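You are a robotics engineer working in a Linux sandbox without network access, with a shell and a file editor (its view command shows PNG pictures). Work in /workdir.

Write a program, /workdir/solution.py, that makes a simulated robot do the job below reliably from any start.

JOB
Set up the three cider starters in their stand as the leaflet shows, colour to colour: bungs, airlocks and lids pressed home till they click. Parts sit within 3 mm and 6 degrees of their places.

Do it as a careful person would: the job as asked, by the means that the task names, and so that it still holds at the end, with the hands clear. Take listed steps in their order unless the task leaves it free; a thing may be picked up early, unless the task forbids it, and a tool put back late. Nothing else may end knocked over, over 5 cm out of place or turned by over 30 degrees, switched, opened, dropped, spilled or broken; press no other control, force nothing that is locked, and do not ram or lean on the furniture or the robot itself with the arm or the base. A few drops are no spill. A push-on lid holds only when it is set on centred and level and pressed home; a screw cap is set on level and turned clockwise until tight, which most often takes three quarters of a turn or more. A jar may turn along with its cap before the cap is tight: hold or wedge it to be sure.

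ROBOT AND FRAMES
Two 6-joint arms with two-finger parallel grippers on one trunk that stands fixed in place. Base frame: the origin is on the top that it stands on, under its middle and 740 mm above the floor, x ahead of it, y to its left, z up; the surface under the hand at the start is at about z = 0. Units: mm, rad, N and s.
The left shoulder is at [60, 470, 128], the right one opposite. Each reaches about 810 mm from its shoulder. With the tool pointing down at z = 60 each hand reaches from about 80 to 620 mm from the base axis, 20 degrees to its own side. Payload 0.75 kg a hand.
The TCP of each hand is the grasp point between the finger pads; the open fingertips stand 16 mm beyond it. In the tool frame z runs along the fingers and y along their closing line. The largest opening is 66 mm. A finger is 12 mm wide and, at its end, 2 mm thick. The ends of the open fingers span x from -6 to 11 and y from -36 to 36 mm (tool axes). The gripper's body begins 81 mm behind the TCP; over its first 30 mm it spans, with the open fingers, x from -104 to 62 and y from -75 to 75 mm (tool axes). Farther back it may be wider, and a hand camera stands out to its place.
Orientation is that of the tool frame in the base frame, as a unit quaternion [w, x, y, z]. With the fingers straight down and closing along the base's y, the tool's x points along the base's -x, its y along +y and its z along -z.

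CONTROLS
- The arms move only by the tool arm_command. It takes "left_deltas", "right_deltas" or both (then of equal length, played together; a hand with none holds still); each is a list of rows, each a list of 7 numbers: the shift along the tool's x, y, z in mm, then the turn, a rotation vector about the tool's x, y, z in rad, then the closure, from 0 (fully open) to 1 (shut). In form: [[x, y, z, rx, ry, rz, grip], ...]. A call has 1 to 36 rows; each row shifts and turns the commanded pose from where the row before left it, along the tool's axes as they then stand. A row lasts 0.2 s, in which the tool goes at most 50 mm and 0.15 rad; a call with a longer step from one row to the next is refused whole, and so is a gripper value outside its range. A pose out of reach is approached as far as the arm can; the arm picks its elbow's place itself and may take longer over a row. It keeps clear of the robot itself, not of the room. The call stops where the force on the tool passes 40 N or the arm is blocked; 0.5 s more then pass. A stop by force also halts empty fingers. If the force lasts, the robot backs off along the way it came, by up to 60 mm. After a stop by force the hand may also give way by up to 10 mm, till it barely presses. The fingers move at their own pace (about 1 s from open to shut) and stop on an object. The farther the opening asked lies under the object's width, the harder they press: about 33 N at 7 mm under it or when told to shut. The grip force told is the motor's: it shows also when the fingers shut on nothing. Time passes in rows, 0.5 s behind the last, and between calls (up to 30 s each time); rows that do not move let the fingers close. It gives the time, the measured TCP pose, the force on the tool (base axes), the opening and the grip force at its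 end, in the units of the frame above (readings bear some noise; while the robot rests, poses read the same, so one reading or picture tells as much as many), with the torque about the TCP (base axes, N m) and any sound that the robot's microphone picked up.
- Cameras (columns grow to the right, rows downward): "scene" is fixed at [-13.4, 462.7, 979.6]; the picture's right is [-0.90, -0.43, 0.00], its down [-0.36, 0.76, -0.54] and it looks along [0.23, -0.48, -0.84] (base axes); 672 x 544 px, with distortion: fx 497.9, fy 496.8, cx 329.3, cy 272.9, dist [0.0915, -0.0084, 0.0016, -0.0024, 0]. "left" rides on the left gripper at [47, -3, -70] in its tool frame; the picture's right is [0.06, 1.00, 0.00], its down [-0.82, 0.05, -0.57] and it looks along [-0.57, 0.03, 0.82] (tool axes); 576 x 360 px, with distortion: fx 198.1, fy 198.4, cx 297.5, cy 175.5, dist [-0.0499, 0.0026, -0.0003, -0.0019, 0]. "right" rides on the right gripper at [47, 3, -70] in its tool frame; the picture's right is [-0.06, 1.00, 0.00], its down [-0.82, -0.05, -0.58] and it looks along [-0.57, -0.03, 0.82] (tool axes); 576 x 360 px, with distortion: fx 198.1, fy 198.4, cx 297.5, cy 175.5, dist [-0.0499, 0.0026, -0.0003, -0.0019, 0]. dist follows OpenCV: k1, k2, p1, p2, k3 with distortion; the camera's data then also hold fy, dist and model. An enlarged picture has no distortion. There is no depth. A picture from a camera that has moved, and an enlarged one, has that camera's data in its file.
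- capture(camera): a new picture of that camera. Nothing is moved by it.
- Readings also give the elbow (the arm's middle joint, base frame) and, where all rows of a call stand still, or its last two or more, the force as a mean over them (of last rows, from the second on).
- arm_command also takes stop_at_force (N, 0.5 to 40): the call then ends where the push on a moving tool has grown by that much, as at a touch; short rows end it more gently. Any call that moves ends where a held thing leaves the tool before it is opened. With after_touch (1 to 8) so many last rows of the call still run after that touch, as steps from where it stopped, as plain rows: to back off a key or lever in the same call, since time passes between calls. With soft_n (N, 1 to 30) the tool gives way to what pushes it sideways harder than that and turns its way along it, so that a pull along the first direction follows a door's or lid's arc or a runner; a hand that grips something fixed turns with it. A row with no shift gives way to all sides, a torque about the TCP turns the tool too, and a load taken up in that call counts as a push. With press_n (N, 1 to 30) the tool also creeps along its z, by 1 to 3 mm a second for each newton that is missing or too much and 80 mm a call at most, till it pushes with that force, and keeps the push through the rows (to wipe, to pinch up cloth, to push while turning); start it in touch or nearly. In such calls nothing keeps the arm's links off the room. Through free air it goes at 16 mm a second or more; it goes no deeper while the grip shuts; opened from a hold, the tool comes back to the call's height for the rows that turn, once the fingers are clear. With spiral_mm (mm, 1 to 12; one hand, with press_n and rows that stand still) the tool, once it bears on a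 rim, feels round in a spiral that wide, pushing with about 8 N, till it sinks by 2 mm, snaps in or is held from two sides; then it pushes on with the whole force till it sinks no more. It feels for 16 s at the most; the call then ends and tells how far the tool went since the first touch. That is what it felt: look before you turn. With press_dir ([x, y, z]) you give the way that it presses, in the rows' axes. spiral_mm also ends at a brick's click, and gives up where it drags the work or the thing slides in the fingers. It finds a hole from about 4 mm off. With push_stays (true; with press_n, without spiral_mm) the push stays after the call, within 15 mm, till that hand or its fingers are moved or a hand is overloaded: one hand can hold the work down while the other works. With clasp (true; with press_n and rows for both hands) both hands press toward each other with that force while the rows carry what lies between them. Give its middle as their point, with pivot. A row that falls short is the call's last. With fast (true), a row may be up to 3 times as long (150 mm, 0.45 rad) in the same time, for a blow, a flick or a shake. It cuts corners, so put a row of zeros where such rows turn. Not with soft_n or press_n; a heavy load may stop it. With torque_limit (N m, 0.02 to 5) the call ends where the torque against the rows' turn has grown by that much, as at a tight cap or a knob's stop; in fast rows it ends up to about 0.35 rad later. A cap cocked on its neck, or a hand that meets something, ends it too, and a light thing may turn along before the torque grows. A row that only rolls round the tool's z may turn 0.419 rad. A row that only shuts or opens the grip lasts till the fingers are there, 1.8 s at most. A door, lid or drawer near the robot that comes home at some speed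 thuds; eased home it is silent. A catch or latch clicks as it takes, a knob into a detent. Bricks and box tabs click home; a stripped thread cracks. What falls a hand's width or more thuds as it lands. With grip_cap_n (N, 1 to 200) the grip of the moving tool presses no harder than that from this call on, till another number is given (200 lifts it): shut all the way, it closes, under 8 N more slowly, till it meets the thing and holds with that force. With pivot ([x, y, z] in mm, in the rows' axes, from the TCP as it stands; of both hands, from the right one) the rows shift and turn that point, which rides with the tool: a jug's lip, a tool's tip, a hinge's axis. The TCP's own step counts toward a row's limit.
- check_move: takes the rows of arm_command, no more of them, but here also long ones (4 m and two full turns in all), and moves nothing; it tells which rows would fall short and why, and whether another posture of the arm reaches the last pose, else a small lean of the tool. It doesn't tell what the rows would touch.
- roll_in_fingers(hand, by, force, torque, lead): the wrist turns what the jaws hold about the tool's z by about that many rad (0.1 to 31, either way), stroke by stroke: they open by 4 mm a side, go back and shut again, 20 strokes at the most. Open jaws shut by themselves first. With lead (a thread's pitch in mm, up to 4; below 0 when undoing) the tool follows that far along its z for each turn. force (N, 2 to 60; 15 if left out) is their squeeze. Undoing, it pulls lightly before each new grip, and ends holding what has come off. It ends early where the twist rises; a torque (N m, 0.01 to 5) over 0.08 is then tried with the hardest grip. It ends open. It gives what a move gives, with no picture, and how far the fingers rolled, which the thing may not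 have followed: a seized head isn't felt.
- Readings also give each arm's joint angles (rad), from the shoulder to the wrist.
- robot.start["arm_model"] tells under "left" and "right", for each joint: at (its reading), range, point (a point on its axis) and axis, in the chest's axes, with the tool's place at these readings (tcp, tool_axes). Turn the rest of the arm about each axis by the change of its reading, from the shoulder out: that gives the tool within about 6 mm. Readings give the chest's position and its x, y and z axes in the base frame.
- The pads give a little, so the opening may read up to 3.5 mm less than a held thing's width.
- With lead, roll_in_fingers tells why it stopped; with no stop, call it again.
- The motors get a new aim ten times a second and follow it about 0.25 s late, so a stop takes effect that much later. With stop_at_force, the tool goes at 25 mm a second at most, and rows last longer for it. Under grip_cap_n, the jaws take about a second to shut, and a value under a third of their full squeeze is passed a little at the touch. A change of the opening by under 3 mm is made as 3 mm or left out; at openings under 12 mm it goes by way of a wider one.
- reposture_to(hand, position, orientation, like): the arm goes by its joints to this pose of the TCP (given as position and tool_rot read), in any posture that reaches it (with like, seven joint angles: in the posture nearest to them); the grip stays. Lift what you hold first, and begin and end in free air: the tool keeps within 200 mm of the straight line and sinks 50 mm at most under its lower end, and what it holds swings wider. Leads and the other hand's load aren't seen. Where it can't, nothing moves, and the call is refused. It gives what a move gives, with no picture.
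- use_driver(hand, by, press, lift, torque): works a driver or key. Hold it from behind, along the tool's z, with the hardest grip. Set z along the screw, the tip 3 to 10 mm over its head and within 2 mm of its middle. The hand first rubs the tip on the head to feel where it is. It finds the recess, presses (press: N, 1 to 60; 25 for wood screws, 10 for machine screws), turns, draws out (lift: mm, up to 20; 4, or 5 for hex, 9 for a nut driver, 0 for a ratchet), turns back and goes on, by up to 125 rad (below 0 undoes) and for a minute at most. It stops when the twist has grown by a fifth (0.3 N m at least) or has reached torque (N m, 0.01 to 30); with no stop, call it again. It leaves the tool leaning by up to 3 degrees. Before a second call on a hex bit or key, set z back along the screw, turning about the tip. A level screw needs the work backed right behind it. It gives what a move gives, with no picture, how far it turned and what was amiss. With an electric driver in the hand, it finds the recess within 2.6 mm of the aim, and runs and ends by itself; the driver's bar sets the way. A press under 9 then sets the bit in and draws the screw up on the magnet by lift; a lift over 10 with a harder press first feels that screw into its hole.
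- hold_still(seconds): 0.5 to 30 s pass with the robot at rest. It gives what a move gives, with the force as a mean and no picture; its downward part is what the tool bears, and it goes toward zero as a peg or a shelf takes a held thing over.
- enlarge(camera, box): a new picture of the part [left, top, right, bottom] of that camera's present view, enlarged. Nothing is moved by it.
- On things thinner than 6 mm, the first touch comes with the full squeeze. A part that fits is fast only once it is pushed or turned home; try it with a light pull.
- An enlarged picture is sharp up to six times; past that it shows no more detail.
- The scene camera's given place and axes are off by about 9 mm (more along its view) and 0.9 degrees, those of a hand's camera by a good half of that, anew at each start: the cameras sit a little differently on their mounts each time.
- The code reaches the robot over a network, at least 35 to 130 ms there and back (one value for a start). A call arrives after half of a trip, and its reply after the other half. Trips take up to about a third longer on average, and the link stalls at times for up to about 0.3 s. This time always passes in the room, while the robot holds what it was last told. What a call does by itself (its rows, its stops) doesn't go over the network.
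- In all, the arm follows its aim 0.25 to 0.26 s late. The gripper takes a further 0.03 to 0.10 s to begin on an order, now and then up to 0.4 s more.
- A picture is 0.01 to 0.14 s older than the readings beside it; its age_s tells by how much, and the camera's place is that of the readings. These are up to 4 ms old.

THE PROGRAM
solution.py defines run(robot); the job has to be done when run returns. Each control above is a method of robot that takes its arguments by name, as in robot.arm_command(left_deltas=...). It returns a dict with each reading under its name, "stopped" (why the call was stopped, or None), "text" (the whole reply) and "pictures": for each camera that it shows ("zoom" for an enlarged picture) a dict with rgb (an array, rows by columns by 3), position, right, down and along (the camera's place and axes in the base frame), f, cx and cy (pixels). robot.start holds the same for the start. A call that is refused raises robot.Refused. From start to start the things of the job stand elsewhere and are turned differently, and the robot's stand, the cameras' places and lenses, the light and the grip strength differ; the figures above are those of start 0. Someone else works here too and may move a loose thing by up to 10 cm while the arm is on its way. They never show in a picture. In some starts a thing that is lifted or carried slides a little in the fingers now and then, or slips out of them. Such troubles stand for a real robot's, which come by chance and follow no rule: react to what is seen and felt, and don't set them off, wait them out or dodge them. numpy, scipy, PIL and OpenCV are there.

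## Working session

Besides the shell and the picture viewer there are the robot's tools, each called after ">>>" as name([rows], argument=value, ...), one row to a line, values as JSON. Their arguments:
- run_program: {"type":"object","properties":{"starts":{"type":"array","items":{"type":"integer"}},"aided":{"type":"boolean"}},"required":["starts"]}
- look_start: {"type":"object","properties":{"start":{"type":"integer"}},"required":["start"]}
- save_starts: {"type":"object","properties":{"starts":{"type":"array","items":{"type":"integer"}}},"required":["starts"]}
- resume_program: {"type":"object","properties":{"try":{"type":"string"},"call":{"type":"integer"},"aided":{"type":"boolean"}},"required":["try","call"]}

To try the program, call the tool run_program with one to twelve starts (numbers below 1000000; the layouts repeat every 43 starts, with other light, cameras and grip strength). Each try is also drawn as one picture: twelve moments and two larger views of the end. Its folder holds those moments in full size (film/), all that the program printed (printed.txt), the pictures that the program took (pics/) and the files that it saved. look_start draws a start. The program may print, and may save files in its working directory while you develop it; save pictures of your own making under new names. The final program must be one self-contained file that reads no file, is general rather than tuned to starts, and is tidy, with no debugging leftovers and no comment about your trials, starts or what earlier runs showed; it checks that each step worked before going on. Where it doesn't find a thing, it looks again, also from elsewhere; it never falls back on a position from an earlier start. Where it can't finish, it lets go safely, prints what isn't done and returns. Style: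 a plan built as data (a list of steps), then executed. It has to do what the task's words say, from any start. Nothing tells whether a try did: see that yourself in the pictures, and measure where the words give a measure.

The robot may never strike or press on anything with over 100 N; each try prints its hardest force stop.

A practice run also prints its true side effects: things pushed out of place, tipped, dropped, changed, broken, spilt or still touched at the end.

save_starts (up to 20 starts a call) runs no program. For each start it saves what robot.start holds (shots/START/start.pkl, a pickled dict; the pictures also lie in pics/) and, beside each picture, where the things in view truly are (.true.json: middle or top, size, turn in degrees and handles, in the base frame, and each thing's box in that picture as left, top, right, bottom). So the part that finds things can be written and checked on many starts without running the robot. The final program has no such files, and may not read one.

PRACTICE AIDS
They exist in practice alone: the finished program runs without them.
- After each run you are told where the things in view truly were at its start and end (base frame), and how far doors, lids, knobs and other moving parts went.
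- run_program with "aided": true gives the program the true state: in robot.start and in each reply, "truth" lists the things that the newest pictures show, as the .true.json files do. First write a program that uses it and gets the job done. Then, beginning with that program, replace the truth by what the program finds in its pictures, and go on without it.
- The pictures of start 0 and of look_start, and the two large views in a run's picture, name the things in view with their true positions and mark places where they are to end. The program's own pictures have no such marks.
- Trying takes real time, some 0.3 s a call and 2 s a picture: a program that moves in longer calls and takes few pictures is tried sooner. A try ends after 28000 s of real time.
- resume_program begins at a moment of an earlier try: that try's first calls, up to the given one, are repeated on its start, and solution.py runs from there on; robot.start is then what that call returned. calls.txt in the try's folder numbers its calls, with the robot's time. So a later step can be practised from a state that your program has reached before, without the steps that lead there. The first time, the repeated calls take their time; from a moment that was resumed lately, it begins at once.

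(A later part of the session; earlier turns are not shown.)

View /tmp/m.png

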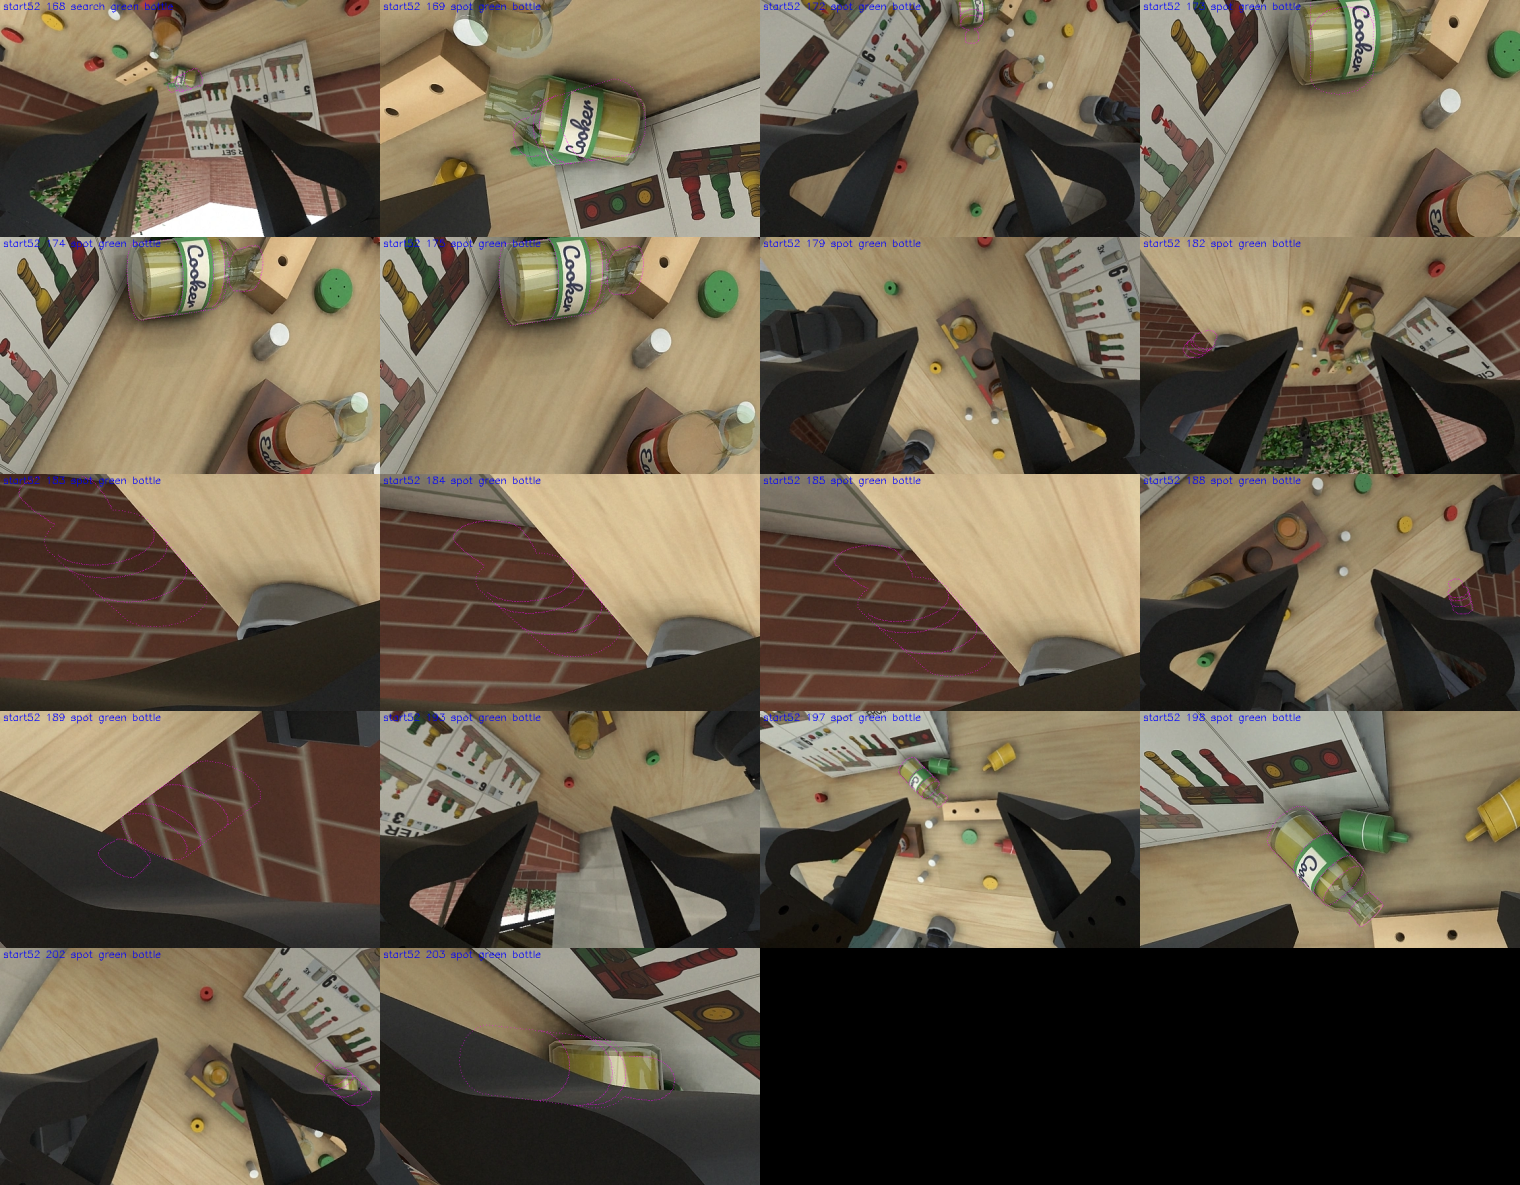

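```bash
cd /workdir; cat src/20_vision.py
```

```text
# ------------------------------------------------------------------ shapes

def rings(*profile):
    """Points on circles about z, given as (radius, height)."""
    t = np.linspace(0, 2 * np.pi, 48, endpoint=False)
    return np.vstack([np.c_[r * np.cos(t), r * np.sin(t), np.full(len(t), z)] for r, z in profile])


@dataclass
class Edge:
    """A feature to look for: a convex body's outline, or with `inner` a line that has that point inside."""
    points: np.ndarray
    ink: str = "own"
    inner: np.ndarray = None
    seen_from: str = None      # "side", "above" or "below", if the body hides the line from elsewhere

    def moved(self, shift=0, scale=1):
        inner = None if self.inner is None else self.inner * scale + shift
        return replace(self, points=self.points * scale + shift, inner=inner)


def rim(radius, z, seen_from=None):
    points = rings((radius, z))
    return Edge(np.r_[points, points[:1]], "any", np.array([0, 0, z]), seen_from)


def finger_edges(opening):
    line = np.array([[14.9, 17.6, -20], [7.7, 1.5, 16], [7.7, 0, 16], [-2.3, 0, 16], [-15.2, 3.6, -20]])
    line = line + Y * opening / 2
    return [Edge(line * [1, s, 1], "dark", (line[0] + line[4]) * [0.5, 0.5 * s, 0.5]) for s in (1, -1)]


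SOCKETS = {"yellow": -95.0, "green": 0.0, "red": 95.0}
OUTLINES = {
    "stand": [Edge(grid([-150, 150], [-48, 48], [-16, 16]), "wood")]
    + [Edge(grid([x - 35, x + 35], [-46, -35], [16.2]), colour) for colour, x in SOCKETS.items()],
    "bottle": [Edge(rings((26, -57), (26, 16.5)), "any"), Edge(rings((28.2, -25), (28.2, 5)), "any"),
               rim(28.2, -25, "side"), rim(28.2, 4.5, "side"), rim(26, 16.5, "side")],
    "bung": [Edge(rings((16.5, -1.2), (16.5, 11.8), (15.3, 13))), Edge(rings((10.3, -13.2), (11.7, -10), (11.7, -1.2))),
             rim(4.4, 11.8, "above")],
    "airlock": [Edge(rings((16.8, -13.1), (16.8, 33))), Edge(rings((2.9, -33), (4, -30), (4, -13.1)))],
    "bell": [Edge(rings((10.9, -16.9), (10.9, 16), (9.8, 16.9))), rim(8.6, -16.9, "below")],
    "lid": [Edge(rings((20.5, -5.5), (20.5, 4.5), (19.5, 5.5))), rim(17.5, -5.5, "below")],
}
CLOSE_UPS = dict(OUTLINES, **{
    "stand": OUTLINES["stand"] + [rim(31, 16).moved([x, 4, 0]) for x in SOCKETS.values()],
    "bottle": [Edge(rings((28, -25), (28, 19)), "any"), rim(12, 60), rim(17, 61)] + OUTLINES["bottle"][2:],
})
LYING_BOTTLE = [Edge(rings((28, -61), (28, 19)), "any"), Edge(rings((15.5, 43), (17, 53), (17, 61)), "any"),
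                *OUTLINES["bottle"][2:]]
# What shows of a starter, by its topmost part, over its foot on the table.
COLUMN = Edge(rings((16.5, 130), (16.8, 144), (16.8, 190)))
STARTERS = {
    "bottle": [edge.moved(FITTINGS["bottle"].height * Z) for edge in CLOSE_UPS["bottle"]],
    "bung": [OUTLINES["bung"][0].moved(FITTINGS["bung"].height * Z), rim(4.4, 142.8, "above")],
    "airlock": [COLUMN, rim(14.3, 190), rim(16.8, 190, "side")],
    "bell": [COLUMN, rim(14.3, 190), rim(16.8, 190, "side")],
    "lid": [COLUMN, OUTLINES["lid"][0].moved(FITTINGS["lid"].height * Z)],
}
# How things can rest on the table, as (degrees of tilt, height of the middle); the usual way comes first.
RESTS = {
    "stand": [(0, 16)], "holder": [(0, 13)], "leaflet": [(0, 0)],
    "bottle": [(0, 61), (90, 28)],
    "bung": [(0, 13), (90, 16.5), (180, 13), (63, 15.2)],
    "airlock": [(90, 17), (180, 33)],
    "bell": [(0, 17), (90, 11), (180, 17)],
    "lid": [(0, 5.5), (90, 20.5), (180, 5.5)],
}
# The cells of the table, and what the fixtures look like from above: their height, probes (ink, weight,
# points), the yaws to try and the score that they have to reach.
TABLE = (span(-160, 840), span(-900, 900))
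PATTERNS = {
    "stand": (32, [*((colour, 0.25, grid(span(x - 30, x + 30), [-42, -39])) for colour, x in SOCKETS.items()),
                   ("wood", 0.25, grid(span(-140, 140, 8), [-28, 40])),
                   ("wood", -0.25, grid(span(-140, 140, 8), [-66, 66]))], span(0, 357, 3), 0.55),
    "holder": (26, [("level", 1, grid(span(-80, 80), [-17, -13, 13, 17])),
                    ("level", -0.8, grid(span(-80, 80), [-27, 27])),
                    ("level", 0.6, grid([-80, -72, -28, 28, 72, 80], span(-12, 12))),
                    ("level", -0.2, grid([-90, 90], span(-16, 16))),
                    ("level", -0.6, grid([-55, 0, 55], [0]))], span(0, 175, 5), 0.5),
    "leaflet": (0, [("white", 1, grid([6, 14], span(-200, 200, 8))),
                    ("white", -1, grid([-6, -14], span(-200, 200, 8))),
                    ("table", 0.5, grid([-14, 14], [-230, -220, 220, 230])),
                    ("table", 0.5, grid([-14], span(-200, 200, 8)))], span(-40, 40, 2), 0.9),
}
LEAFLET_LEAN = 0.33


def close_up(kind, pose):
    return LYING_BOTTLE if kind == "bottle" and tilt(pose) > 0.8 else CLOSE_UPS[kind]


# ------------------------------------------------------------------ vision

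class View:
    """One picture, its camera's pose, and how strongly each pixel shows each colour ("ink")."""

    def __init__(self, picture, light=None):
        self.rgb = np.asarray(picture["rgb"])
        self.size = np.array(self.rgb.shape[1::-1])
        axes = np.c_[picture["right"], picture["down"], picture["along"]]
        self.pose = frame(picture["position"], Rotation.from_matrix(axes).as_matrix())
        self.focal = np.array([picture["f"], picture.get("fy", picture["f"])])
        self.middle = np.array([picture["cx"], picture["cy"]])
        self.distortion = picture.get("dist", [0] * 5)
        self.enlarged = not any(self.distortion)
        self.lenient = False   # whether any contrast may stand in for a faint colour
        self.light = self.table_light() if light is None else light
        self.ink = self.inks()

    def shades(self):
        smooth = cv2.GaussianBlur(self.rgb.astype(np.float32), (0, 0), 0.8) + 4
        red, green, blue = np.moveaxis(smooth, 2, 0)
        return np.log(red / green), np.log(blue / green), green

    def table_light(self):
        """The table's tint and brightness, against which all colours are judged."""
        a, b, level = self.shades()
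        table = (a > 0) & (a < 0.3) & (b < -0.15) & (b > -0.5) & (level > 0.55 * np.percentile(level, 85))
        table |= table.sum() < 500
        return np.array([np.median(c[table]) for c in (a, b, level)], np.float32)

    def inks(self):
        a, b, level = self.shades()
        a, b, level = a - self.light[0], b - self.light[1], level / self.light[2]
        ink = {
            "red": ramp(a, 0.2, 0.5) * ramp(b, -0.2, 0) * ramp(level * np.exp(a), 0.22, 0.4),
            "green": ramp(-a, 0.2, 0.4) * ramp(-b, -0.2, -0.05),
            "yellow": ramp(-b, 0.12, 0.36) * ramp(-abs(a - 0.06), -0.3, -0.15),
            "white": ramp(b, 0.05, 0.17) * ramp(level, 0.4, 0.6) * ramp(-abs(a + 0.1), -0.25, -0.15),
            "wood": ramp(-level, -0.75, -0.55) * ramp(a, -0.05, 0.05),
            "table": ramp(-abs(a), -0.14, -0.08) * ramp(-abs(b), -0.16, -0.09) * ramp(level, 0.4, 0.55),
        }
        ink["level"] = ramp(level / cv2.GaussianBlur(level, (0, 0), 12), 0.6, 1.4)
        ink["juice"] = np.maximum.reduce([ramp(-b, 0.1, 0.3), ink["red"], ink["green"]])
        ink["dark"] = ramp(-level, -0.65, -0.42) * (1 - ink["juice"]) * ramp(-a, -0.2, -0.08)
        dark = cv2.morphologyEx(np.uint8(ink["dark"] > 0.6), cv2.MORPH_OPEN, np.ones((5, 5)))
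        _, labels = cv2.connectedComponents(dark)
        fingers = np.isin(labels, np.r_[labels[-1], labels[:, 0], labels[:, -1]]) & (labels > 0)
        ink["blocked"] = cv2.dilate(np.uint8(fingers), np.ones((7, 7)))
        return {name: (value * 255.0).astype(np.uint8) for name, value in ink.items()}

    def distort(self, flat):
        k1, k2, p1, p2, _ = self.distortion
        x, y = flat[..., 0], flat[..., 1]
        r = np.minimum(x * x + y * y, 6)
        skewed = np.stack([2 * p1 * x * y + p2 * (r + 2 * x * x), p1 * (r + 2 * y * y) + 2 * p2 * x * y], -1)
        return flat * (1 + k1 * r + k2 * r * r)[..., None] + skewed

    def local(self, points):
        return (points - origin(self.pose)) @ self.pose[:3, :3]

    def project(self, points):
        local = self.local(points)
        flat = np.clip(local[..., :2] / np.maximum(local[..., 2:], 1e-3), -4, 4)
        return self.distort(flat) * self.focal + self.middle

    def ground(self, pixel, z):
        """Where the ray through a pixel meets the height z; None if it does not go down."""
        flat = seen = (np.asarray(pixel) - self.middle) / self.focal
        for _ in range(8):
            flat = flat + seen - self.distort(flat)
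        ray = unit(self.pose[:3, :3] @ np.r_[flat, 1])
        return origin(self.pose) + ray * (z - self.pose[2, 3]) / ray[2] if ray[2] < -0.2 else None

    def sample(self, image, pixels):
        flat = pixels.reshape(-1, 2).astype(np.float32)
        padded = np.resize(flat, (len(flat) // 1024 + 1, 1024, 2))
        values = cv2.remap(image, padded, None, cv2.INTER_LINEAR, borderMode=cv2.BORDER_REPLICATE)
        return values.reshape(-1, *image.shape[2:])[:len(flat)].reshape(pixels.shape[:-1] + image.shape[2:]) / 255.0

    def inside(self, pixels):
        return ((pixels > 3) & (pixels < self.size - 4)).all(-1)

    def sees(self, pixels):
        return self.inside(pixels) & (self.sample(self.ink["blocked"], pixels) < 0.5)

    def hull(self, edge, pose):
        """The corners of a convex body's outline; None if it reaches behind the camera."""
        local = self.local(place(pose, edge.points))
        if local[:, 2].min() < 8:
            return None
        flat = (local[:, :2] / local[:, 2:] * 500).astype(np.float32)
        return edge.points[cv2.convexHull(flat, returnPoints=False)[:, 0]]

    def contour(self, edges, colour, pose):
        """Points along a shape's edges: (ink, points in the shape's frame, pixels, outward normals)."""
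        found = []
        hulls = [None if e.inner is not None else self.hull(e, pose) for e in edges]
        for edge, hull in zip(edges, hulls):
            if edge.inner is None and hull is None:
                continue
            line = edge.points if hull is None else np.r_[hull, hull[:1]]
            local = self.local(place(pose, line))
            depth = np.maximum(local[:, 2:], 8)
            run = np.r_[0, np.cumsum(norm(np.diff(local[:, :2] / depth, axis=0)))] * self.focal[0]
            count = int(np.clip(run[-1] / 2.5, 12, 140))
            at = (np.arange(count) + 0.5) * run[-1] / count
            k = np.clip(np.searchsorted(run, at) - 1, 0, len(line) - 2)
            share = ((at - run[k]) / np.maximum(run[k + 1] - run[k], 1e-9))[:, None]
            share = share * depth[k] / (share * depth[k] + (1 - share) * depth[k + 1])
            points = line[k] + share * (line[k + 1] - line[k])
            pixels = self.project(place(pose, points))
            along = unit(self.project(place(pose, points + 0.05 * unit(line[k + 1] - line[k]))) - pixels)
            normals = along[:, ::-1] * [1, -1]
            keep = self.inside(pixels)
            if hull is None:
                outward = self.project(place(pose, points + 0.01 * (points - edge.inner))) - pixels
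                normals = normals * np.sign((normals * outward).sum(1))[:, None]
                if edge.seen_from:
                    sight = unit(place(inverse(pose), origin(self.pose)[None]) - points)
                    keep &= {"side": (unit(points - edge.inner) * sight).sum(1) > 0.02,
                             "above": sight[:, 2] > 0.45, "below": sight[:, 2] < -0.45}[edge.seen_from]
            for other, body in zip(edges, hulls):
                if hull is not None and body is not None and other is not edge and other.ink == edge.ink:
                    polygon = self.project(place(pose, body)).astype(np.float32)
                    keep &= [cv2.pointPolygonTest(polygon, tuple(p), True) < -1.0 for p in pixels]
            found.append((colour if edge.ink == "own" else edge.ink, points, pixels, normals, keep))
        return found

    def step(self, ink, pixels, normals, width=2.0):
        """How much the ink falls off across the given contour points."""
        def fall(image):
            return self.sample(image, pixels - normals * width) - self.sample(image, pixels + normals * width)

        if ink == "any":
            return np.minimum(norm(fall(self.rgb)) * 1000 / self.light[2], 1)
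        if self.lenient and ink in COLOURS + ("white",):
            return np.maximum(fall(self.ink[ink]), self.step("any", pixels, normals, width) / 2)
        return fall(self.ink[ink])

    def nearest_edges(self, ink, pixels, normals, reach):
        """The offsets along the normals to the edges in the picture, and which of them are clear."""
        offsets = np.arange(-reach, reach + 0.1, 0.5)
        across = normals[:, None]
        line = pixels[:, None] + across * offsets[:, None]
        strength = sum(self.step(ink, line, across, width) for width in (1.0, 2.0)) / 2
        best = np.argmax(strength * (1 - 0.4 * (offsets / reach) ** 2), 1)
        offset = offsets[best]
        for _ in range(2):
            line = pixels[:, None] + across * (offset[:, None] + span(-3, 3, 0.5))[..., None]
            colours = self.sample(self.rgb, line)
            outer = colours[:, -3:].mean(1, keepdims=True)
            contrast = colours[:, :3].mean(1, keepdims=True) - outer
            share = np.clip(((colours - outer) * contrast).sum(2) / ((contrast ** 2).sum(2) + 1e-9), 0, 1)
            offset = offset + np.clip((share.sum(1) - 6.5) / 2, -1, 1)
        return offset, (strength.max(1) > 0.25) & (norm(contrast[:, 0]) * 255 > 0.07 * self.light[2])

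    def trace(self, edges, colour, pose, reach):
        """Matches a shape's contour: (points, pixels found, normals, points in sight, points in all)."""
        parts, in_sight, total = [np.zeros((0, 7))], 0, 0
        for ink, points, pixels, normals, keep in self.contour(edges, colour, pose):
            total += (keep | ~self.inside(pixels)).sum()
            if ink != "dark":
                keep = keep & self.sees(pixels)
            if keep.any():
                points, pixels, normals = points[keep], pixels[keep], normals[keep]
                offset, clear = self.nearest_edges(ink, pixels, normals, reach)
                parts.append(np.c_[points, pixels + normals * offset[:, None], normals][clear])
                in_sight += keep.sum()
        return (*np.split(np.vstack(parts), [3, 5], axis=1), in_sight, total)

    def silhouette(self, edges, pose):
        mask = np.zeros(self.rgb.shape[:2], np.uint8)
        for hull in (self.hull(e, pose) for e in edges if e.inner is None):
            if hull is not None:
                cv2.fillPoly(mask, [np.round(self.project(place(pose, hull)) * 8).astype(np.int32)], 1, shift=3)
        return mask > 0

    def block(self, edges, pose):
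        """Marks what a shape hides as out of sight."""
        self.ink["blocked"] |= 255 * cv2.dilate(np.uint8(self.silhouette(edges, pose)), np.ones((9, 9)))


@dataclass
class Fit:
    """A fitted pose; `support` is the share of the contour in sight that lies on edges in the picture."""
    pose: np.ndarray
    support: float = 0.0
    in_sight: float = 0.0
    merit: float = 0.0         # contour points on edges, less those that are not
    information: np.ndarray = None
    pull: np.ndarray = None


def fit_shape(views, edges, colour, guess, spread, reaches=(5, 3, 2), start=None):
    """Moves a shape from `guess`, which is good to `spread` (shift, turn), onto its edges in the views.

    In pictures that are not enlarged, blur may swell the shape by a fraction of a pixel."""
    prior = np.diag(1 / np.r_[spread, 1e-3 if any(view.enlarged for view in views) else 0.3] ** 2)
    pose, swell = guess if start is None else start, 0.0
    for reach in reaches:
        traces = [view.trace(edges, colour, pose, reach) for view in views]
        if sum(len(t[0]) for t in traces) < 8:
            return Fit(guess, in_sight=sum(t[3] for t in traces) / max(sum(t[4] for t in traces), 1))
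        for _ in range(2):
            steps = np.r_[np.zeros((1, 6)), np.diag([0.01] * 3 + [1e-4] * 3)]
            poses = nudge(pose, steps[:, :3], steps[:, 3:])
            misses = np.hstack([((view.project(place(poses, points)) - pixels) * normals).sum(-1)
                                for view, (points, pixels, normals, _, _) in zip(views, traces)])
            slope = np.c_[(misses[1:] - misses[0]).T / steps[1:].sum(1), np.ones(misses.shape[1])]
            miss = misses[0] + swell
            weight = 1 / (1 + (miss / (0.3 * reach)) ** 2) / 0.5 ** 2
            information, pull = slope.T @ (slope * weight[:, None]), slope.T @ (weight * miss)
            change = -np.linalg.solve(information + prior, pull + prior @ np.r_[gap(guess, pose), swell])
            pose, swell = nudge(pose, change[:3], change[3:6]), swell + change[6]
    pull = pull + information @ change
    pull[6] += prior[6, 6] * swell
    coupling = information[:6, 6] / (information[6, 6] + prior[6, 6])
    tolerance = np.clip(0.4 * norm(slope[:, :3]), 1.2, 3)
    in_sight, matched = sum(t[3] for t in traces), (abs(miss + slope @ change) < tolerance).sum()
    return Fit(pose, matched / in_sight, in_sight / sum(t[4] for t in traces), 2 * matched - in_sight,
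               information[:6, :6] - np.outer(coupling, information[6, :6]), pull[:6] - coupling * pull[6])


def best_shift(views, edges, colour, pose, shifts, width=2.0):
    """The pose, moved by that one of the shifts which puts most of the contour on edges."""
    score = np.zeros(len(shifts))
    for view in views:
        for ink, points, _, normals, keep in view.contour(edges, colour, pose):
            keep[1::2] = False
            if keep.any():
                pixels = view.project(place(pose, points[keep]) + shifts[:, None])
                score += (view.step(ink, pixels, normals[keep], width) * view.inside(pixels)).sum(1)
    return nudge(pose, shifts[np.argmax(score)])


def shifts_within(reach, step):
    return grid(span(-reach, reach, step), span(-reach, reach, step), [0])


def rest_poses(rests, yaws=12):
    """The poses over the origin in which a part rests in these ways."""
    return [frame(z * Z, rot(yaw * Z) @ rot(np.radians(degrees) * Y)) for degrees, z in rests
            for yaw in np.arange(yaws if 0 < degrees < 180 else 1) * 2 * np.pi / yaws]


def patches(view, ink):
    """The patches of an ink that could lie on the table nearby, as (mask, middle, place, area in mm2)."""
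    mask = cv2.morphologyEx(np.uint8(ink > 110), cv2.MORPH_CLOSE, np.ones((3, 3)))
    count, labels, stats, middles = cv2.connectedComponentsWithStats(mask)
    for k in range(1, count):
        spot = view.ground(middles[k], 15)
        if spot is not None and stats[k, 4] >= 50 and norm(local := view.local(spot)) < 620:
            yield np.uint8(labels == k), middles[k], spot, stats[k, 4] * local[2] ** 3 / norm(local) / view.focal.prod()


def blobs(view, colour):
    """The patches of one colour that could be a small part that lies free: (mask, middle)."""
    for mask, middle, _, area in patches(view, view.ink[colour]):
        if 220 < area < 2900:
            outline = cv2.findContours(mask, cv2.RETR_EXTERNAL, cv2.CHAIN_APPROX_SIMPLE)[0]
            blob = cv2.drawContours(np.zeros_like(mask), outline, -1, 1, -1)
            around = cv2.dilate(blob, np.ones((13, 13))) > cv2.dilate(blob, np.ones((7, 7)))
            if np.mean(np.maximum(view.ink["table"], view.ink["wood"])[around]) > 130:
                yield blob > 0, middle


def overlap(view, blob, kind, pose):
    shape = view.silhouette(OUTLINES[kind], pose)
    return (shape & blob).sum() / max((shape | blob).sum(), 1)


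def recognise(view, colour, blob, middle, doubt):
    """The kind of part that matches a blob best, as (overlap, kind, fit); the camera's pose is good to `doubt`."""
    best = (0, None, None)
    for kind in ("bell",) if colour == "white" else ("bung", "airlock", "lid"):
        guesses = [nudge(pose, view.ground(middle, pose[2, 3]) * [1, 1, 0]) for pose in rest_poses(RESTS[kind][:1])]
        scores = [overlap(view, blob, kind, pose) for pose in guesses]
        for k in np.argsort(scores)[::-1][:3]:
            if scores[k] > max(0.5, max(scores) - 0.1):
                spread = [10, 10, doubt[0], doubt[1], doubt[1], 0.3]
                fit = fit_shape([view], OUTLINES[kind], colour, guesses[k], spread, (4, 3, 2))
                score = overlap(view, blob, kind, fit.pose) * fit.support
                if score > best[0]:
                    best = (score, kind, fit)
    return best


def small_parts(view, doubt=(1.5, 0.01)):
    """The small parts that lie free in a view, as (score, kind, colour, fit)."""
    for colour in COLOURS + ("white",):
        for blob, middle in blobs(view, colour):
            score, kind, fit = recognise(view, colour, blob, middle, doubt)
            if kind and fit.in_sight > 0.6:
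                yield score, kind, colour, fit


def likely_rests(view, kind, colour, pixel):
    """The likeliest poses of a part that rests in any way near a pixel."""
    fits, large = [], kind == "bottle"
    for pose in rest_poses(RESTS[kind], 24 if large else 12):
        edges, guess = close_up(kind, pose), nudge(pose, view.ground(pixel, pose[2, 3]) * [1, 1, 0])
        guess = best_shift([view], edges, colour, guess, shifts_within(32 if large else 8, 2))
        fits.append(fit_shape([view], edges, colour, guess, [5, 5, 0.5, 0.01, 0.01, 0.2], (4, 3, 2)))
    return [fit.pose for fit in sorted(fits, key=lambda fit: -fit.merit)[:5]]


def banded(view, pose, colour):
    """Whether a bottle at this pose shows a band of this colour; None if it is seen too much from its top to tell."""
    if abs(unit(origin(view.pose) - origin(pose)) @ axis(pose)) > 0.85:
        return None
    band = place(pose, rings((28, -19), (28, -10), (28, -1)))
    middles = place(pose, rings((0, -19), (0, -10), (0, -1)))
    pixels = view.project(band[(unit(band - middles) * unit(origin(view.pose) - band)).sum(1) > 0.2])
    own, white = (view.sample(view.ink[ink], pixels).sum() / max(len(pixels), 1) for ink in (colour, "white"))
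    return own > 0.15 and own + white > 0.5


def bell_showing(view, foot):
    """How white the place of a starter's bell looks; None if the view does not reach down there."""
    points = place(foot, rings((2, 182), (5, 182)))
    pixels = view.project(points)
    seen = view.sees(pixels) & (unit(origin(view.pose) - points)[:, 2] > 0.7)
    return view.sample(view.ink["white"], pixels)[seen].mean() if seen.mean() > 0.3 else None


def facing(views, pose):
    """The views that have a place in sight."""
    spot = origin(pose)
    return [view for view in views
            if view.local(spot)[2] > 0 and norm(view.local(spot)) < 620 and view.sees(view.project(spot[None]))[0]]


def top_view(views, inks, z):
    """The inks at height z over the cells of TABLE, as the views that see a cell best show them."""
    points = grid(*TABLE, [z])
    total, weights = np.zeros((len(points), len(inks))), np.full(len(points), 1e-3)
    for view in views:
        local = view.local(points)
        near = np.flatnonzero((local[:, 2] > 0.45 * norm(local)) & (norm(local) < 750))
        pixels = view.project(points[near])
        weight = view.sees(pixels) * (300 / norm(local[near])) ** 4
        total[near] += np.stack([view.sample(view.ink[name], pixels) * weight for name in inks], -1)
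        weights[near] += weight
    return dict(zip(inks, np.float32(total / weights[:, None]).T.reshape(-1, len(TABLE[0]), len(TABLE[1]))))


def match(views, z, probes, yaws, needed):
    """The pose at which a flat pattern fits best; None if it fits nowhere."""
    maps = top_view(views, list(dict.fromkeys(ink for ink, _, _ in probes)), z)
    cell, best = TABLE[0][1] - TABLE[0][0], (needed, None)
    for yaw in np.radians(yaws):
        score = 0
        for ink, weight, points in probes:
            cells = np.round(points @ rot(yaw * Z)[:2, :2].T / cell).astype(int)
            half = abs(cells).max()
            kernel = np.zeros((2 * half + 1,) * 2, np.float32)
            np.add.at(kernel, tuple((cells + half).T), weight / len(points))
            score = score + cv2.filter2D(maps[ink], -1, kernel, borderType=cv2.BORDER_CONSTANT)
        i, j = np.unravel_index(np.argmax(score), score.shape)
        if score[i, j] > best[0]:
            best = (score[i, j], frame([TABLE[0][i], TABLE[1][j], 0], rot(yaw * Z)))
    return best[1]


def bottle_votes(views, cells):
    """For upright bottles standing on the cells: how well the views agree, and the band's red and green."""
    votes, weights = np.zeros((len(cells), 3)), np.full(len(cells), 0.7)
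    for view in views:
        towards = origin(view.pose) - cells - 50 * Z
        local = -towards @ view.pose[:3, :3]
        near = np.flatnonzero((local[:, 2] > 0.45 * norm(local)) & (norm(local) < 650) & (unit(towards)[:, 2] < 0.92))
        facing = np.arctan2(towards[near, 1], towards[near, 0])[:, None]

        def probe(ink, radius, angles, heights):
            a, z = grid(angles, heights).T
            ring = np.stack([radius * np.cos(facing + a), radius * np.sin(facing + a), z + 0 * facing], -1)
            return view.sample(view.ink[ink], view.project(cells[near, None] + ring))

        seen = view.sees(view.project(cells[near] + 76 * Z)) & view.sees(view.project(cells[near] + 20 * Z))
        weights[near] += seen
        juicy = seen & (probe("juice", 18, [0, 2, 4], [76]).max(1) > 0.2)
        near, facing = near[juicy], facing[juicy]
        if len(near):
            red, green, yellow, white = (probe(ink, 28, span(-1.2, 1.2, 0.3), [42, 51, 60])
                                         for ink in ("red", "green", "yellow", "white"))
            band = np.minimum(red + green + yellow + white, 1).mean(1)
            band *= 0.3 + 0.7 * ramp((red + green + white).mean(1), 0.02, 0.15)
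            top = probe("yellow", 20, span(0, 6, 0.8), [76]).mean(1)
            foot = probe("juice", 25, [-0.9, 0, 0.9], [12, 26]).mean(1)
            foot -= probe("juice", 36, [-1.5, 0, 1.5], [-2]).mean(1) / 2
            score = band * top * (0.4 + 0.6 * foot) * (1 - probe("juice", 35, [-1.5, 1.5], [25, 50, 75]).mean(1)) ** 2
            votes[near] += score[:, None] * np.c_[np.ones(len(near)), red.mean(1), green.mean(1)]
    return votes[:, 0] / weights, votes[:, 1:] / (votes[:, :1] + 1e-6)


def bottles(views):
    """The bottles that stand in the views, as (score, colour, pose), the surest first."""
    cells = grid(*TABLE, [0])
    votes, bands = bottle_votes(views, cells)
    found = []
    while votes.max() > 0.04 and len(found) < 10:
        k = np.argmax(votes)
        pose = frame(cells[k] + 61 * Z)
        seen = facing(views, pose)
        pose = best_shift(seen, OUTLINES["bottle"], None, pose, shifts_within(12, 2), 1.5)
        fit = fit_shape(seen, OUTLINES["bottle"], None, pose, [5, 5, 0.1, 1e-3, 1e-3, 1e-3], (3, 2, 2))
        colour = COLOURS[np.argmax([0.025, bands[k, 1], bands[k, 0]])]
        found.append((2 * min(votes[k], 0.2) + fit.support, colour, fit.pose))
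        votes[norm(cells - cells[k]) < 45] = 0
    return sorted((f for f in found if f[0] > 0.7), key=lambda f: -f[0])
```

```bash
cd /workdir; cat src/70_world.py
```

```text
# ------------------------------------------------------------------- world

@dataclass(eq=False)
class Thing:
    kind: str
    colour: str = None
    pose: np.ndarray = None   # where it was last seen
    lost: bool = True
    fell: bool = False        # so it may rest in any way
    starter: str = None       # the colour of the starter in which it sits
    doubted: bool = False     # the last look did not find it there
    presses: int = 0
    clicked: bool = False
    home: bool = False

    def __str__(self):
        return self.kind if self.colour in (None, "white") else "%s %s" % (self.colour, self.kind)

    def found(self, pose):
        self.pose, self.lost = pose, False

    def askew(self):
        return abs(np.degrees(tilt(self.pose)) - RESTS[self.kind][0][0]) > 30


def resting(kind, pose):
    """The nearest pose in which a thing of this kind rests on the table."""
    degrees, z = min(RESTS[kind], key=lambda rest: abs(rest[0] - np.degrees(tilt(pose))))
    along = axis(pose) if 0 < degrees < 180 else np.cross(pose[:3, 1], Z)
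    return frame([pose[0, 3], pose[1, 3], z], rot(np.arctan2(along[1], along[0]) * Z) @ rot(np.radians(degrees) * Y))


def underside(kind, pose):
    return place(pose, surface(kind))[:, 2].min()


def propped(kind, pose, turn, eye):
    """A resting pose tipped up by a turn, and moved towards the eye until it is clear of the table."""
    pose, sight = pose @ frame(rotation=rot(turn * Y)), eye - origin(pose)
    return nudge(pose, sight / sight[2] * max(-underside(kind, pose), 0))


def apart(a, b):
    """How far two poses are apart, seen from above."""
    return norm((origin(a) - origin(b))[:2])


def finds(views, needed, doubt=(1.5, 0.01)):
    """What the views show of the small parts: for each kind and colour a list of (score, view, fit)."""
    found = {}
    for view in views:
        for score, kind, colour, fit in small_parts(view, doubt):
            if score > needed:
                found.setdefault((kind, colour), []).append((score, view, fit))
    return found


def clusters(found, radius):
    """Groups finds (score, view, fit) by place, the best supported group first."""
    while found:
        spots = np.array([origin(fit.pose)[:2] for _, _, fit in found])
        near = norm(spots[:, None] - spots) < radius
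        weights = np.array([score for score, _, _ in found]) ** 6
        members = near[np.argmax(near @ weights)]
        yield sorted((f for f, member in zip(found, members) if member), key=lambda f: -f[0])
        found = [f for f, member in zip(found, members) if not member]


class World:
    """What is known of the things and the room, and the looking that finds it out."""

    # Hand poses, for the left arm and mirrored for the right one: bearing and distance from the
    # shoulder, height, and the hand's yaw, lean and sideways tip.
    PARK = (0.2, 250, 250, 0, 0, 0)
    SURVEY = [(0.4, 280, 230, -0.6, -0.4, -0.2), (0.3, 250, 290, -1.5, 0.4, -0.2), (0.5, 420, 280, -1.3, 0.4, 0),
              (1.6, 290, 230, -2.1, -0.2, -0.2), (1.1, 440, 280, -1.2, -0.6, -0.2), (0.8, 480, 260, 2.1, -0.5, 0.2),
              (0.8, 410, 280, 1.7, -0.5, -0.1), (0.15, 250, 270, 1.1, 0.3, 0), (0.3, 260, 260, 0.7, -0.3, 0)]
    SCATTER = (0.3, 50, 15, 0.6, 0.15, 0.1)
    WALL_HEIGHT = 290
    FINGER_BOX = (168, 90, 428, 252)
    ON_TABLE = np.r_[100, 100, 0.1, 1e-3, 1e-3, 0.5]

    def __init__(self, robot):
        self.arms = [Arm(robot, name) for name in HANDS]
        self.fixtures = self.stand, self.holder, self.leaflet = [Thing("stand"), Thing("holder"), Thing("leaflet")]
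        self.parts = [Thing(kind, "white" if kind == "bell" else colour) for kind in KINDS for colour in COLOURS]
        self.body = [("mast", frame())] + [("base", frame(arm.chain.shoulder * [1, 1, 0])) for arm in self.arms]
        self.walls = np.array([660.0, 600.0, -560.0])
        self.sightings = []
        self.feet = {}
        self.imagined = []
        self.mishaps = []
        self.random = np.random.default_rng(0)

    def other(self, arm):
        return self.arms[self.arms.index(arm) - 1]

    @staticmethod
    def station(arm, bearing, reach, height, yaw, lean, tip):
        s = -arm.side
        pose = frame(arm.chain.shoulder * [1, 1, 0] + reach * heading(s * bearing) + height * Z,
                     hand_pose(s * (bearing + yaw), lean) @ rot(s * tip * X))
        return arm.joints(pose)

    # The first look round

    def first_survey(self):
        views = []
        for arm in self.arms:
            self.visit(arm, self.PARK)
        for scatter in (0, 0.3):
            for arm in [arm for arm in self.arms if not self.calibrated(arm)]:
                views += self.look_round(arm, self.scattered(scatter))
            self.first_calibration(views)
            if all(self.calibrated(arm) for arm in self.arms):
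                break
        self.find_walls(views)
        for thing in self.fixtures:
            self.find_fixture(views, thing)
        self.find_bottles(views)
        self.find_small_parts(views)

    def scattered(self, scatter):
        return self.SURVEY + scatter * self.random.normal(size=np.shape(self.SURVEY)) * self.SCATTER

    def look_round(self, arm, spots):
        fingers = 0
        for spot in spots:
            self.visit(arm, spot)
            yield arm.look()
            if fingers < 2:
                fingers += self.see_fingers(arm)
        self.visit(arm, self.PARK)

    def calibrated(self, arm):
        agreeing = [s.in_hand for s in self.sightings if s.arm is arm and s.error < 4]
        return any(agreeing) and len(agreeing) >= 12

    def visit(self, arm, spot):
        with suppress(Trouble):
            arm.follow([self.station(arm, *spot)])
        arm.wait()

    def see_fingers(self, arm):
        """Finds the open fingers in the hand's own picture, which tells where its camera sits."""
        view = arm.look(self.FINGER_BOX)
        view.pose = arm.camera_in_hand()
        edges = finger_edges(arm.opening)
        shifts = grid(span(-18, 18, 1.5), span(-18, 18, 1.5), span(-16, 16, 8))
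        guess = best_shift([view], edges, None, frame(), shifts, 4)
        fit = fit_shape([view], edges, None, guess, [5, 5, 8, 0.02, 0.02, 0.03], (12, 8, 5, 3, 2))
        if fit.support > 0.85:
            self.sightings.append(Sighting(view, Landmark(frame(), np.r_[[0.1] * 3, [1e-3] * 3], False), fit, True))
        return fit.support > 0.85

    def first_calibration(self, views):
        """Calibrates the arms on the small parts: first roughly on the coloured ones, then on all."""
        fingers = [s for s in self.sightings if s.in_hand]
        rough, fine = ((8, 0.05), 90, (60, 40, 25, 15, 10, 7, 5, 4, 3)), ((2, 0.015), 15, (6, 4, 3, 3))
        for doubt, radius, limits in (rough, fine):
            self.sightings = list(fingers)
            for (kind, _), found in finds(views, 0.7, doubt).items():
                count = 1 if kind != "bell" else 3 if radius < 50 else 0
                for group in list(clusters(found, radius))[:count]:
                    landmark = Landmark(resting(kind, group[0][2].pose), self.ON_TABLE)
                    self.sightings += [Sighting(view, landmark, fit) for _, view, fit in group]
            calibrate(self.arms, self.sightings, limits)
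            for view in views:
                view.pose = view.arm.camera_pose(view.q)

    def find_walls(self, views):
        table = cv2.blur(top_view(views, ["table"], 0)["table"], (5, 5))
        xs, ys = TABLE
        ahead = np.percentile(table[:, abs(ys) < 560], 75, axis=1) < 0.6
        beside = np.percentile(table[(xs > 200) & (xs < 620)], 60, axis=0) < 0.6
        self.walls = np.array([min(xs[ahead & (xs > 600)], default=xs[-1]),
                               min(ys[beside & (ys > 540)], default=ys[-1]),
                               max(ys[beside & (ys < -540)], default=ys[0])])

    def find_fixture(self, views, thing):
        """Looks for the stand, the holder or the leaflet anywhere in the views."""
        pose = match(views, *PATTERNS[thing.kind])
        if pose is not None:
            thing.found(resting(thing.kind, pose))
            if thing is self.stand:
                spread = [5, 5, 0.1, 1e-3, 1e-3, 0.05]
                self.move_stand(fit_shape(facing(views, thing.pose), OUTLINES["stand"], None, thing.pose, spread).pose)

    def missing(self, kind, colour):
        return next((t for t in self.parts if t.lost and (t.kind, t.colour) == (kind, colour)), None)

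    def find_bottles(self, views):
        for _, colour, pose in bottles(views):
            thing = self.missing("bottle", colour)
            if thing and not self.taken("bottle", pose):
                thing.found(pose)

    def find_small_parts(self, views):
        groups = [(sum(f[0] ** 6 for f in group), key, group)
                  for key, found in finds(views, 0.55).items() for group in clusters(found, 15)]
        for weight, (kind, colour), group in sorted(groups, key=lambda g: -g[0]):
            thing, pose = self.missing(kind, colour), resting(kind, group[0][2].pose)
            if thing and weight > 0.08 and not self.taken(kind, pose):
                fit = fit_shape([f[1] for f in group], OUTLINES[kind], colour, pose, self.ON_TABLE, (3, 2))
                thing.found(resting(kind, fit.pose))

    # Keeping track of things

    def standing(self):
        """The things that have a place and are not in a hand."""
        held = [arm.held for arm in self.arms]
        return [t for t in self.fixtures + self.parts if t.pose is not None and t not in held]

    def taken(self, kind, pose):
        """Whether something is known to be where a thing seems to be."""
        others = [t for t in self.standing() if not t.lost and t is not self.leaflet]
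        return any(distance(t.kind, t.pose, origin(pose)) < (20 if kind == "bottle" else 5) for t in others)

    def notice_moves(self, view):
        """Follows the loose small parts that a view shows at new places, and gives them."""
        moved = []
        seen = [(kind, colour, fit) for score, kind, colour, fit in small_parts(view)
                if score > 0.75 and norm(view.local(origin(fit.pose))) < 300]
        for kind, colour, fit in seen:
            gone = [t for t in self.standing() if (t.kind, t.colour) == (kind, colour) and not t.starter and not t.fell
                    and apart(t.pose, fit.pose) < 130 and all(apart(t.pose, other.pose) > 12 for _, _, other in seen)]
            if gone and not self.taken(kind, fit.pose):
                moved.append(min(gone, key=lambda t: apart(t.pose, fit.pose)))
                moved[-1].found(resting(kind, fit.pose))
        return moved

    def lookouts(self, thing):
        """Where to look for a lost thing from, as (arm, joint readings); those facing its last place come first."""
        found = []
        for arm in self.arms:
            for spot in np.vstack([self.scattered(1) for _ in range(4)]):
                q = self.station(arm, *spot)
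                if arm.chain.room(q) > 0.1 and self.clearance(arm, q, 66) > 25:
                    cost = self.random.random() * (1 + 150 * len(self.mishaps))
                    if thing.pose is not None:
                        local = origin(inverse(arm.camera_pose(q)) @ thing.pose)
                        cost += norm(local) + 500 * norm(unit(local) - unit(np.array([0, -0.35, 1])))
                    found.append((cost, arm, q))
        return [f[1:] for f in sorted(found, key=lambda f: f[0])[:12]]

    def suspects(self, view, thing):
        """The pixels that show a lost part's colour and nothing known, the nearest to its last place first."""
        ink = view.ink["juice" if thing.kind == "bottle" else thing.colour].copy()
        for kind, pose in self.obstacles([t for t in self.standing() if t.lost]):
            ink[cv2.dilate(np.uint8(view.silhouette(bodies(kind), pose)), np.ones((5, 5))) > 0] = 0
        back, left, right = self.walls
        found = [(0 if thing.pose is None else apart(thing.pose, frame(spot)), middle)
                 for _, middle, spot, area in patches(view, ink)
                 if 120 < area < 9000 and TABLE[0][0] < spot[0] < back and right < spot[1] < left]
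        return [middle for _, middle in sorted(found, key=lambda f: f[0])[:3]]

    def drop(self, arm):
        """Notes that a part has left the hand: into a starter that was waiting for it, or to somewhere unknown."""
        thing, pose, arm.held = arm.held, arm.pose @ arm.in_hand, None
        for colour in COLOURS:
            waiting = thing.colour in (colour, "white") and len(self.starter(colour)) == KINDS.index(thing.kind)
            if waiting and apart(pose, self.seat(thing.kind, colour)) < 12:
                thing.starter, thing.pose, thing.doubted = colour, self.seat(thing.kind, colour), True
        if not thing.starter:
            thing.pose, thing.lost, thing.fell = resting(thing.kind, pose), True, True

    # The starters

    def move_stand(self, pose):
        self.stand.found(pose)
        for colour, x in SOCKETS.items():
            self.move_starter(colour, place(pose, np.array([[x, 4, -16]]))[0])

    def move_starter(self, colour, foot):
        self.feet[colour] = foot
        for thing in self.starter(colour):
            thing.pose = self.seat(thing.kind, colour)

    def starter(self, colour):
        """The parts that sit in one socket, from the bottom up."""
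        return [thing for thing in self.parts if thing.starter == colour]

    def seat(self, kind, colour):
        return frame(self.feet[colour] + FITTINGS[kind].height * Z)

    def goal(self, kind, colour):
        return nudge(self.seat(kind, colour), FITTINGS[kind].let_go * Z)

    @contextmanager
    def imagine(self, kind, colours):
        """For a while, takes the earlier steps as done, and this one for these colours."""
        self.imagined = [(k, self.seat(k, colour)) for k in KINDS[:KINDS.index(kind) + 1]
                         for colour in (colours if k == kind else COLOURS)]
        yield
        self.imagined = []

    # Clearance

    def obstacles(self, ignore=()):
        found = self.imagined + self.body
        for thing in self.standing():
            if thing is self.leaflet:
                found += [("leaflet", thing.pose @ frame(rotation=rot(LEAFLET_LEAN * Y))),
                          ("prop", thing.pose @ frame(85 * X))]
            elif thing not in ignore:
                found.append(("lost stand" if thing is self.stand and thing.lost else thing.kind, thing.pose))
        return found

    def room_for(self, points, radii, ignore=()):
        """The least distance of each set of balls from the walls and the things, up to 60 mm."""
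        x, y, z = np.moveaxis(points, -1, 0)
        low_walls = np.maximum(np.minimum(self.walls[0] - x, y - self.walls[2]), z - self.WALL_HEIGHT)
        room = np.minimum(np.minimum(low_walls, self.walls[1] - y) + 10, 60.0 + radii)
        for kind, pose in self.obstacles(ignore):
            size = max(norm(np.array(size)) + abs(height) for size, height in SOLIDS[kind])
            near = (abs(x - pose[0, 3]) < size + 70) & (abs(y - pose[1, 3]) < size + 70) & (z < pose[2, 3] + size + 70)
            room[near] = np.minimum(room[near], distance(kind, pose, points[near]))
        return (room - radii).min(-1)

    def clearance(self, arm, q, opening, ignore=()):
        """How clear of the table and the things an arm is at the joint readings q."""
        points, radii = arm_balls(arm, q, opening)
        height = (points[..., 2] - radii).min(-1)
        return np.minimum.reduce([self.room_for(points, radii, ignore), 3.5 * height, height + 5])

    def body_room(self, arm, q, opening):
        """How clear of the robot's own body an arm is by its uncalibrated readings, which the robot goes by."""
        points, radii = arm_balls(arm, q, opening, 0 * arm.errors)
        return np.min([(distance(kind, pose, points) - radii).min(-1) for kind, pose in self.body], 0)

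    def travel_room(self, arm, q):
        """How clear an arm and its load are, also of the other arm; below zero where a bottle would tip."""
        room = self.clearance(arm, q, arm.opening)
        other = self.other(arm)
        (points, radii), (far, sizes) = ((p[..., -len(HAND_BALLS) - 7::2, :], r[-len(HAND_BALLS) - 7::2])
                                         for p, r in (arm_balls(arm, q, 0), arm_balls(other, other.q, 0)))
        room = np.minimum(room, (norm(points[..., None, :] - far) - radii[:, None] - sizes).min((-1, -2)) - 60)
        if arm.held:
            pose = arm.true_pose(q) @ arm.in_hand
            points = place(pose, surface(arm.held.kind))
            room = np.minimum.reduce([room, self.room_for(points, 0), points[..., 2].min(-1)])
            if arm.held.kind == "bottle":
                room[tilt(pose) > max(0.25, 1.2 * tilt(arm.pose @ arm.in_hand))] = -100
        return room

    def misgivings(self, arm, q):
        """A cost for joint readings near those of a try that went wrong."""
        return sum(2 * ramp(-abs(q - at).max(-1), -0.6, -0.2) for who, at in self.mishaps if who is arm)
```

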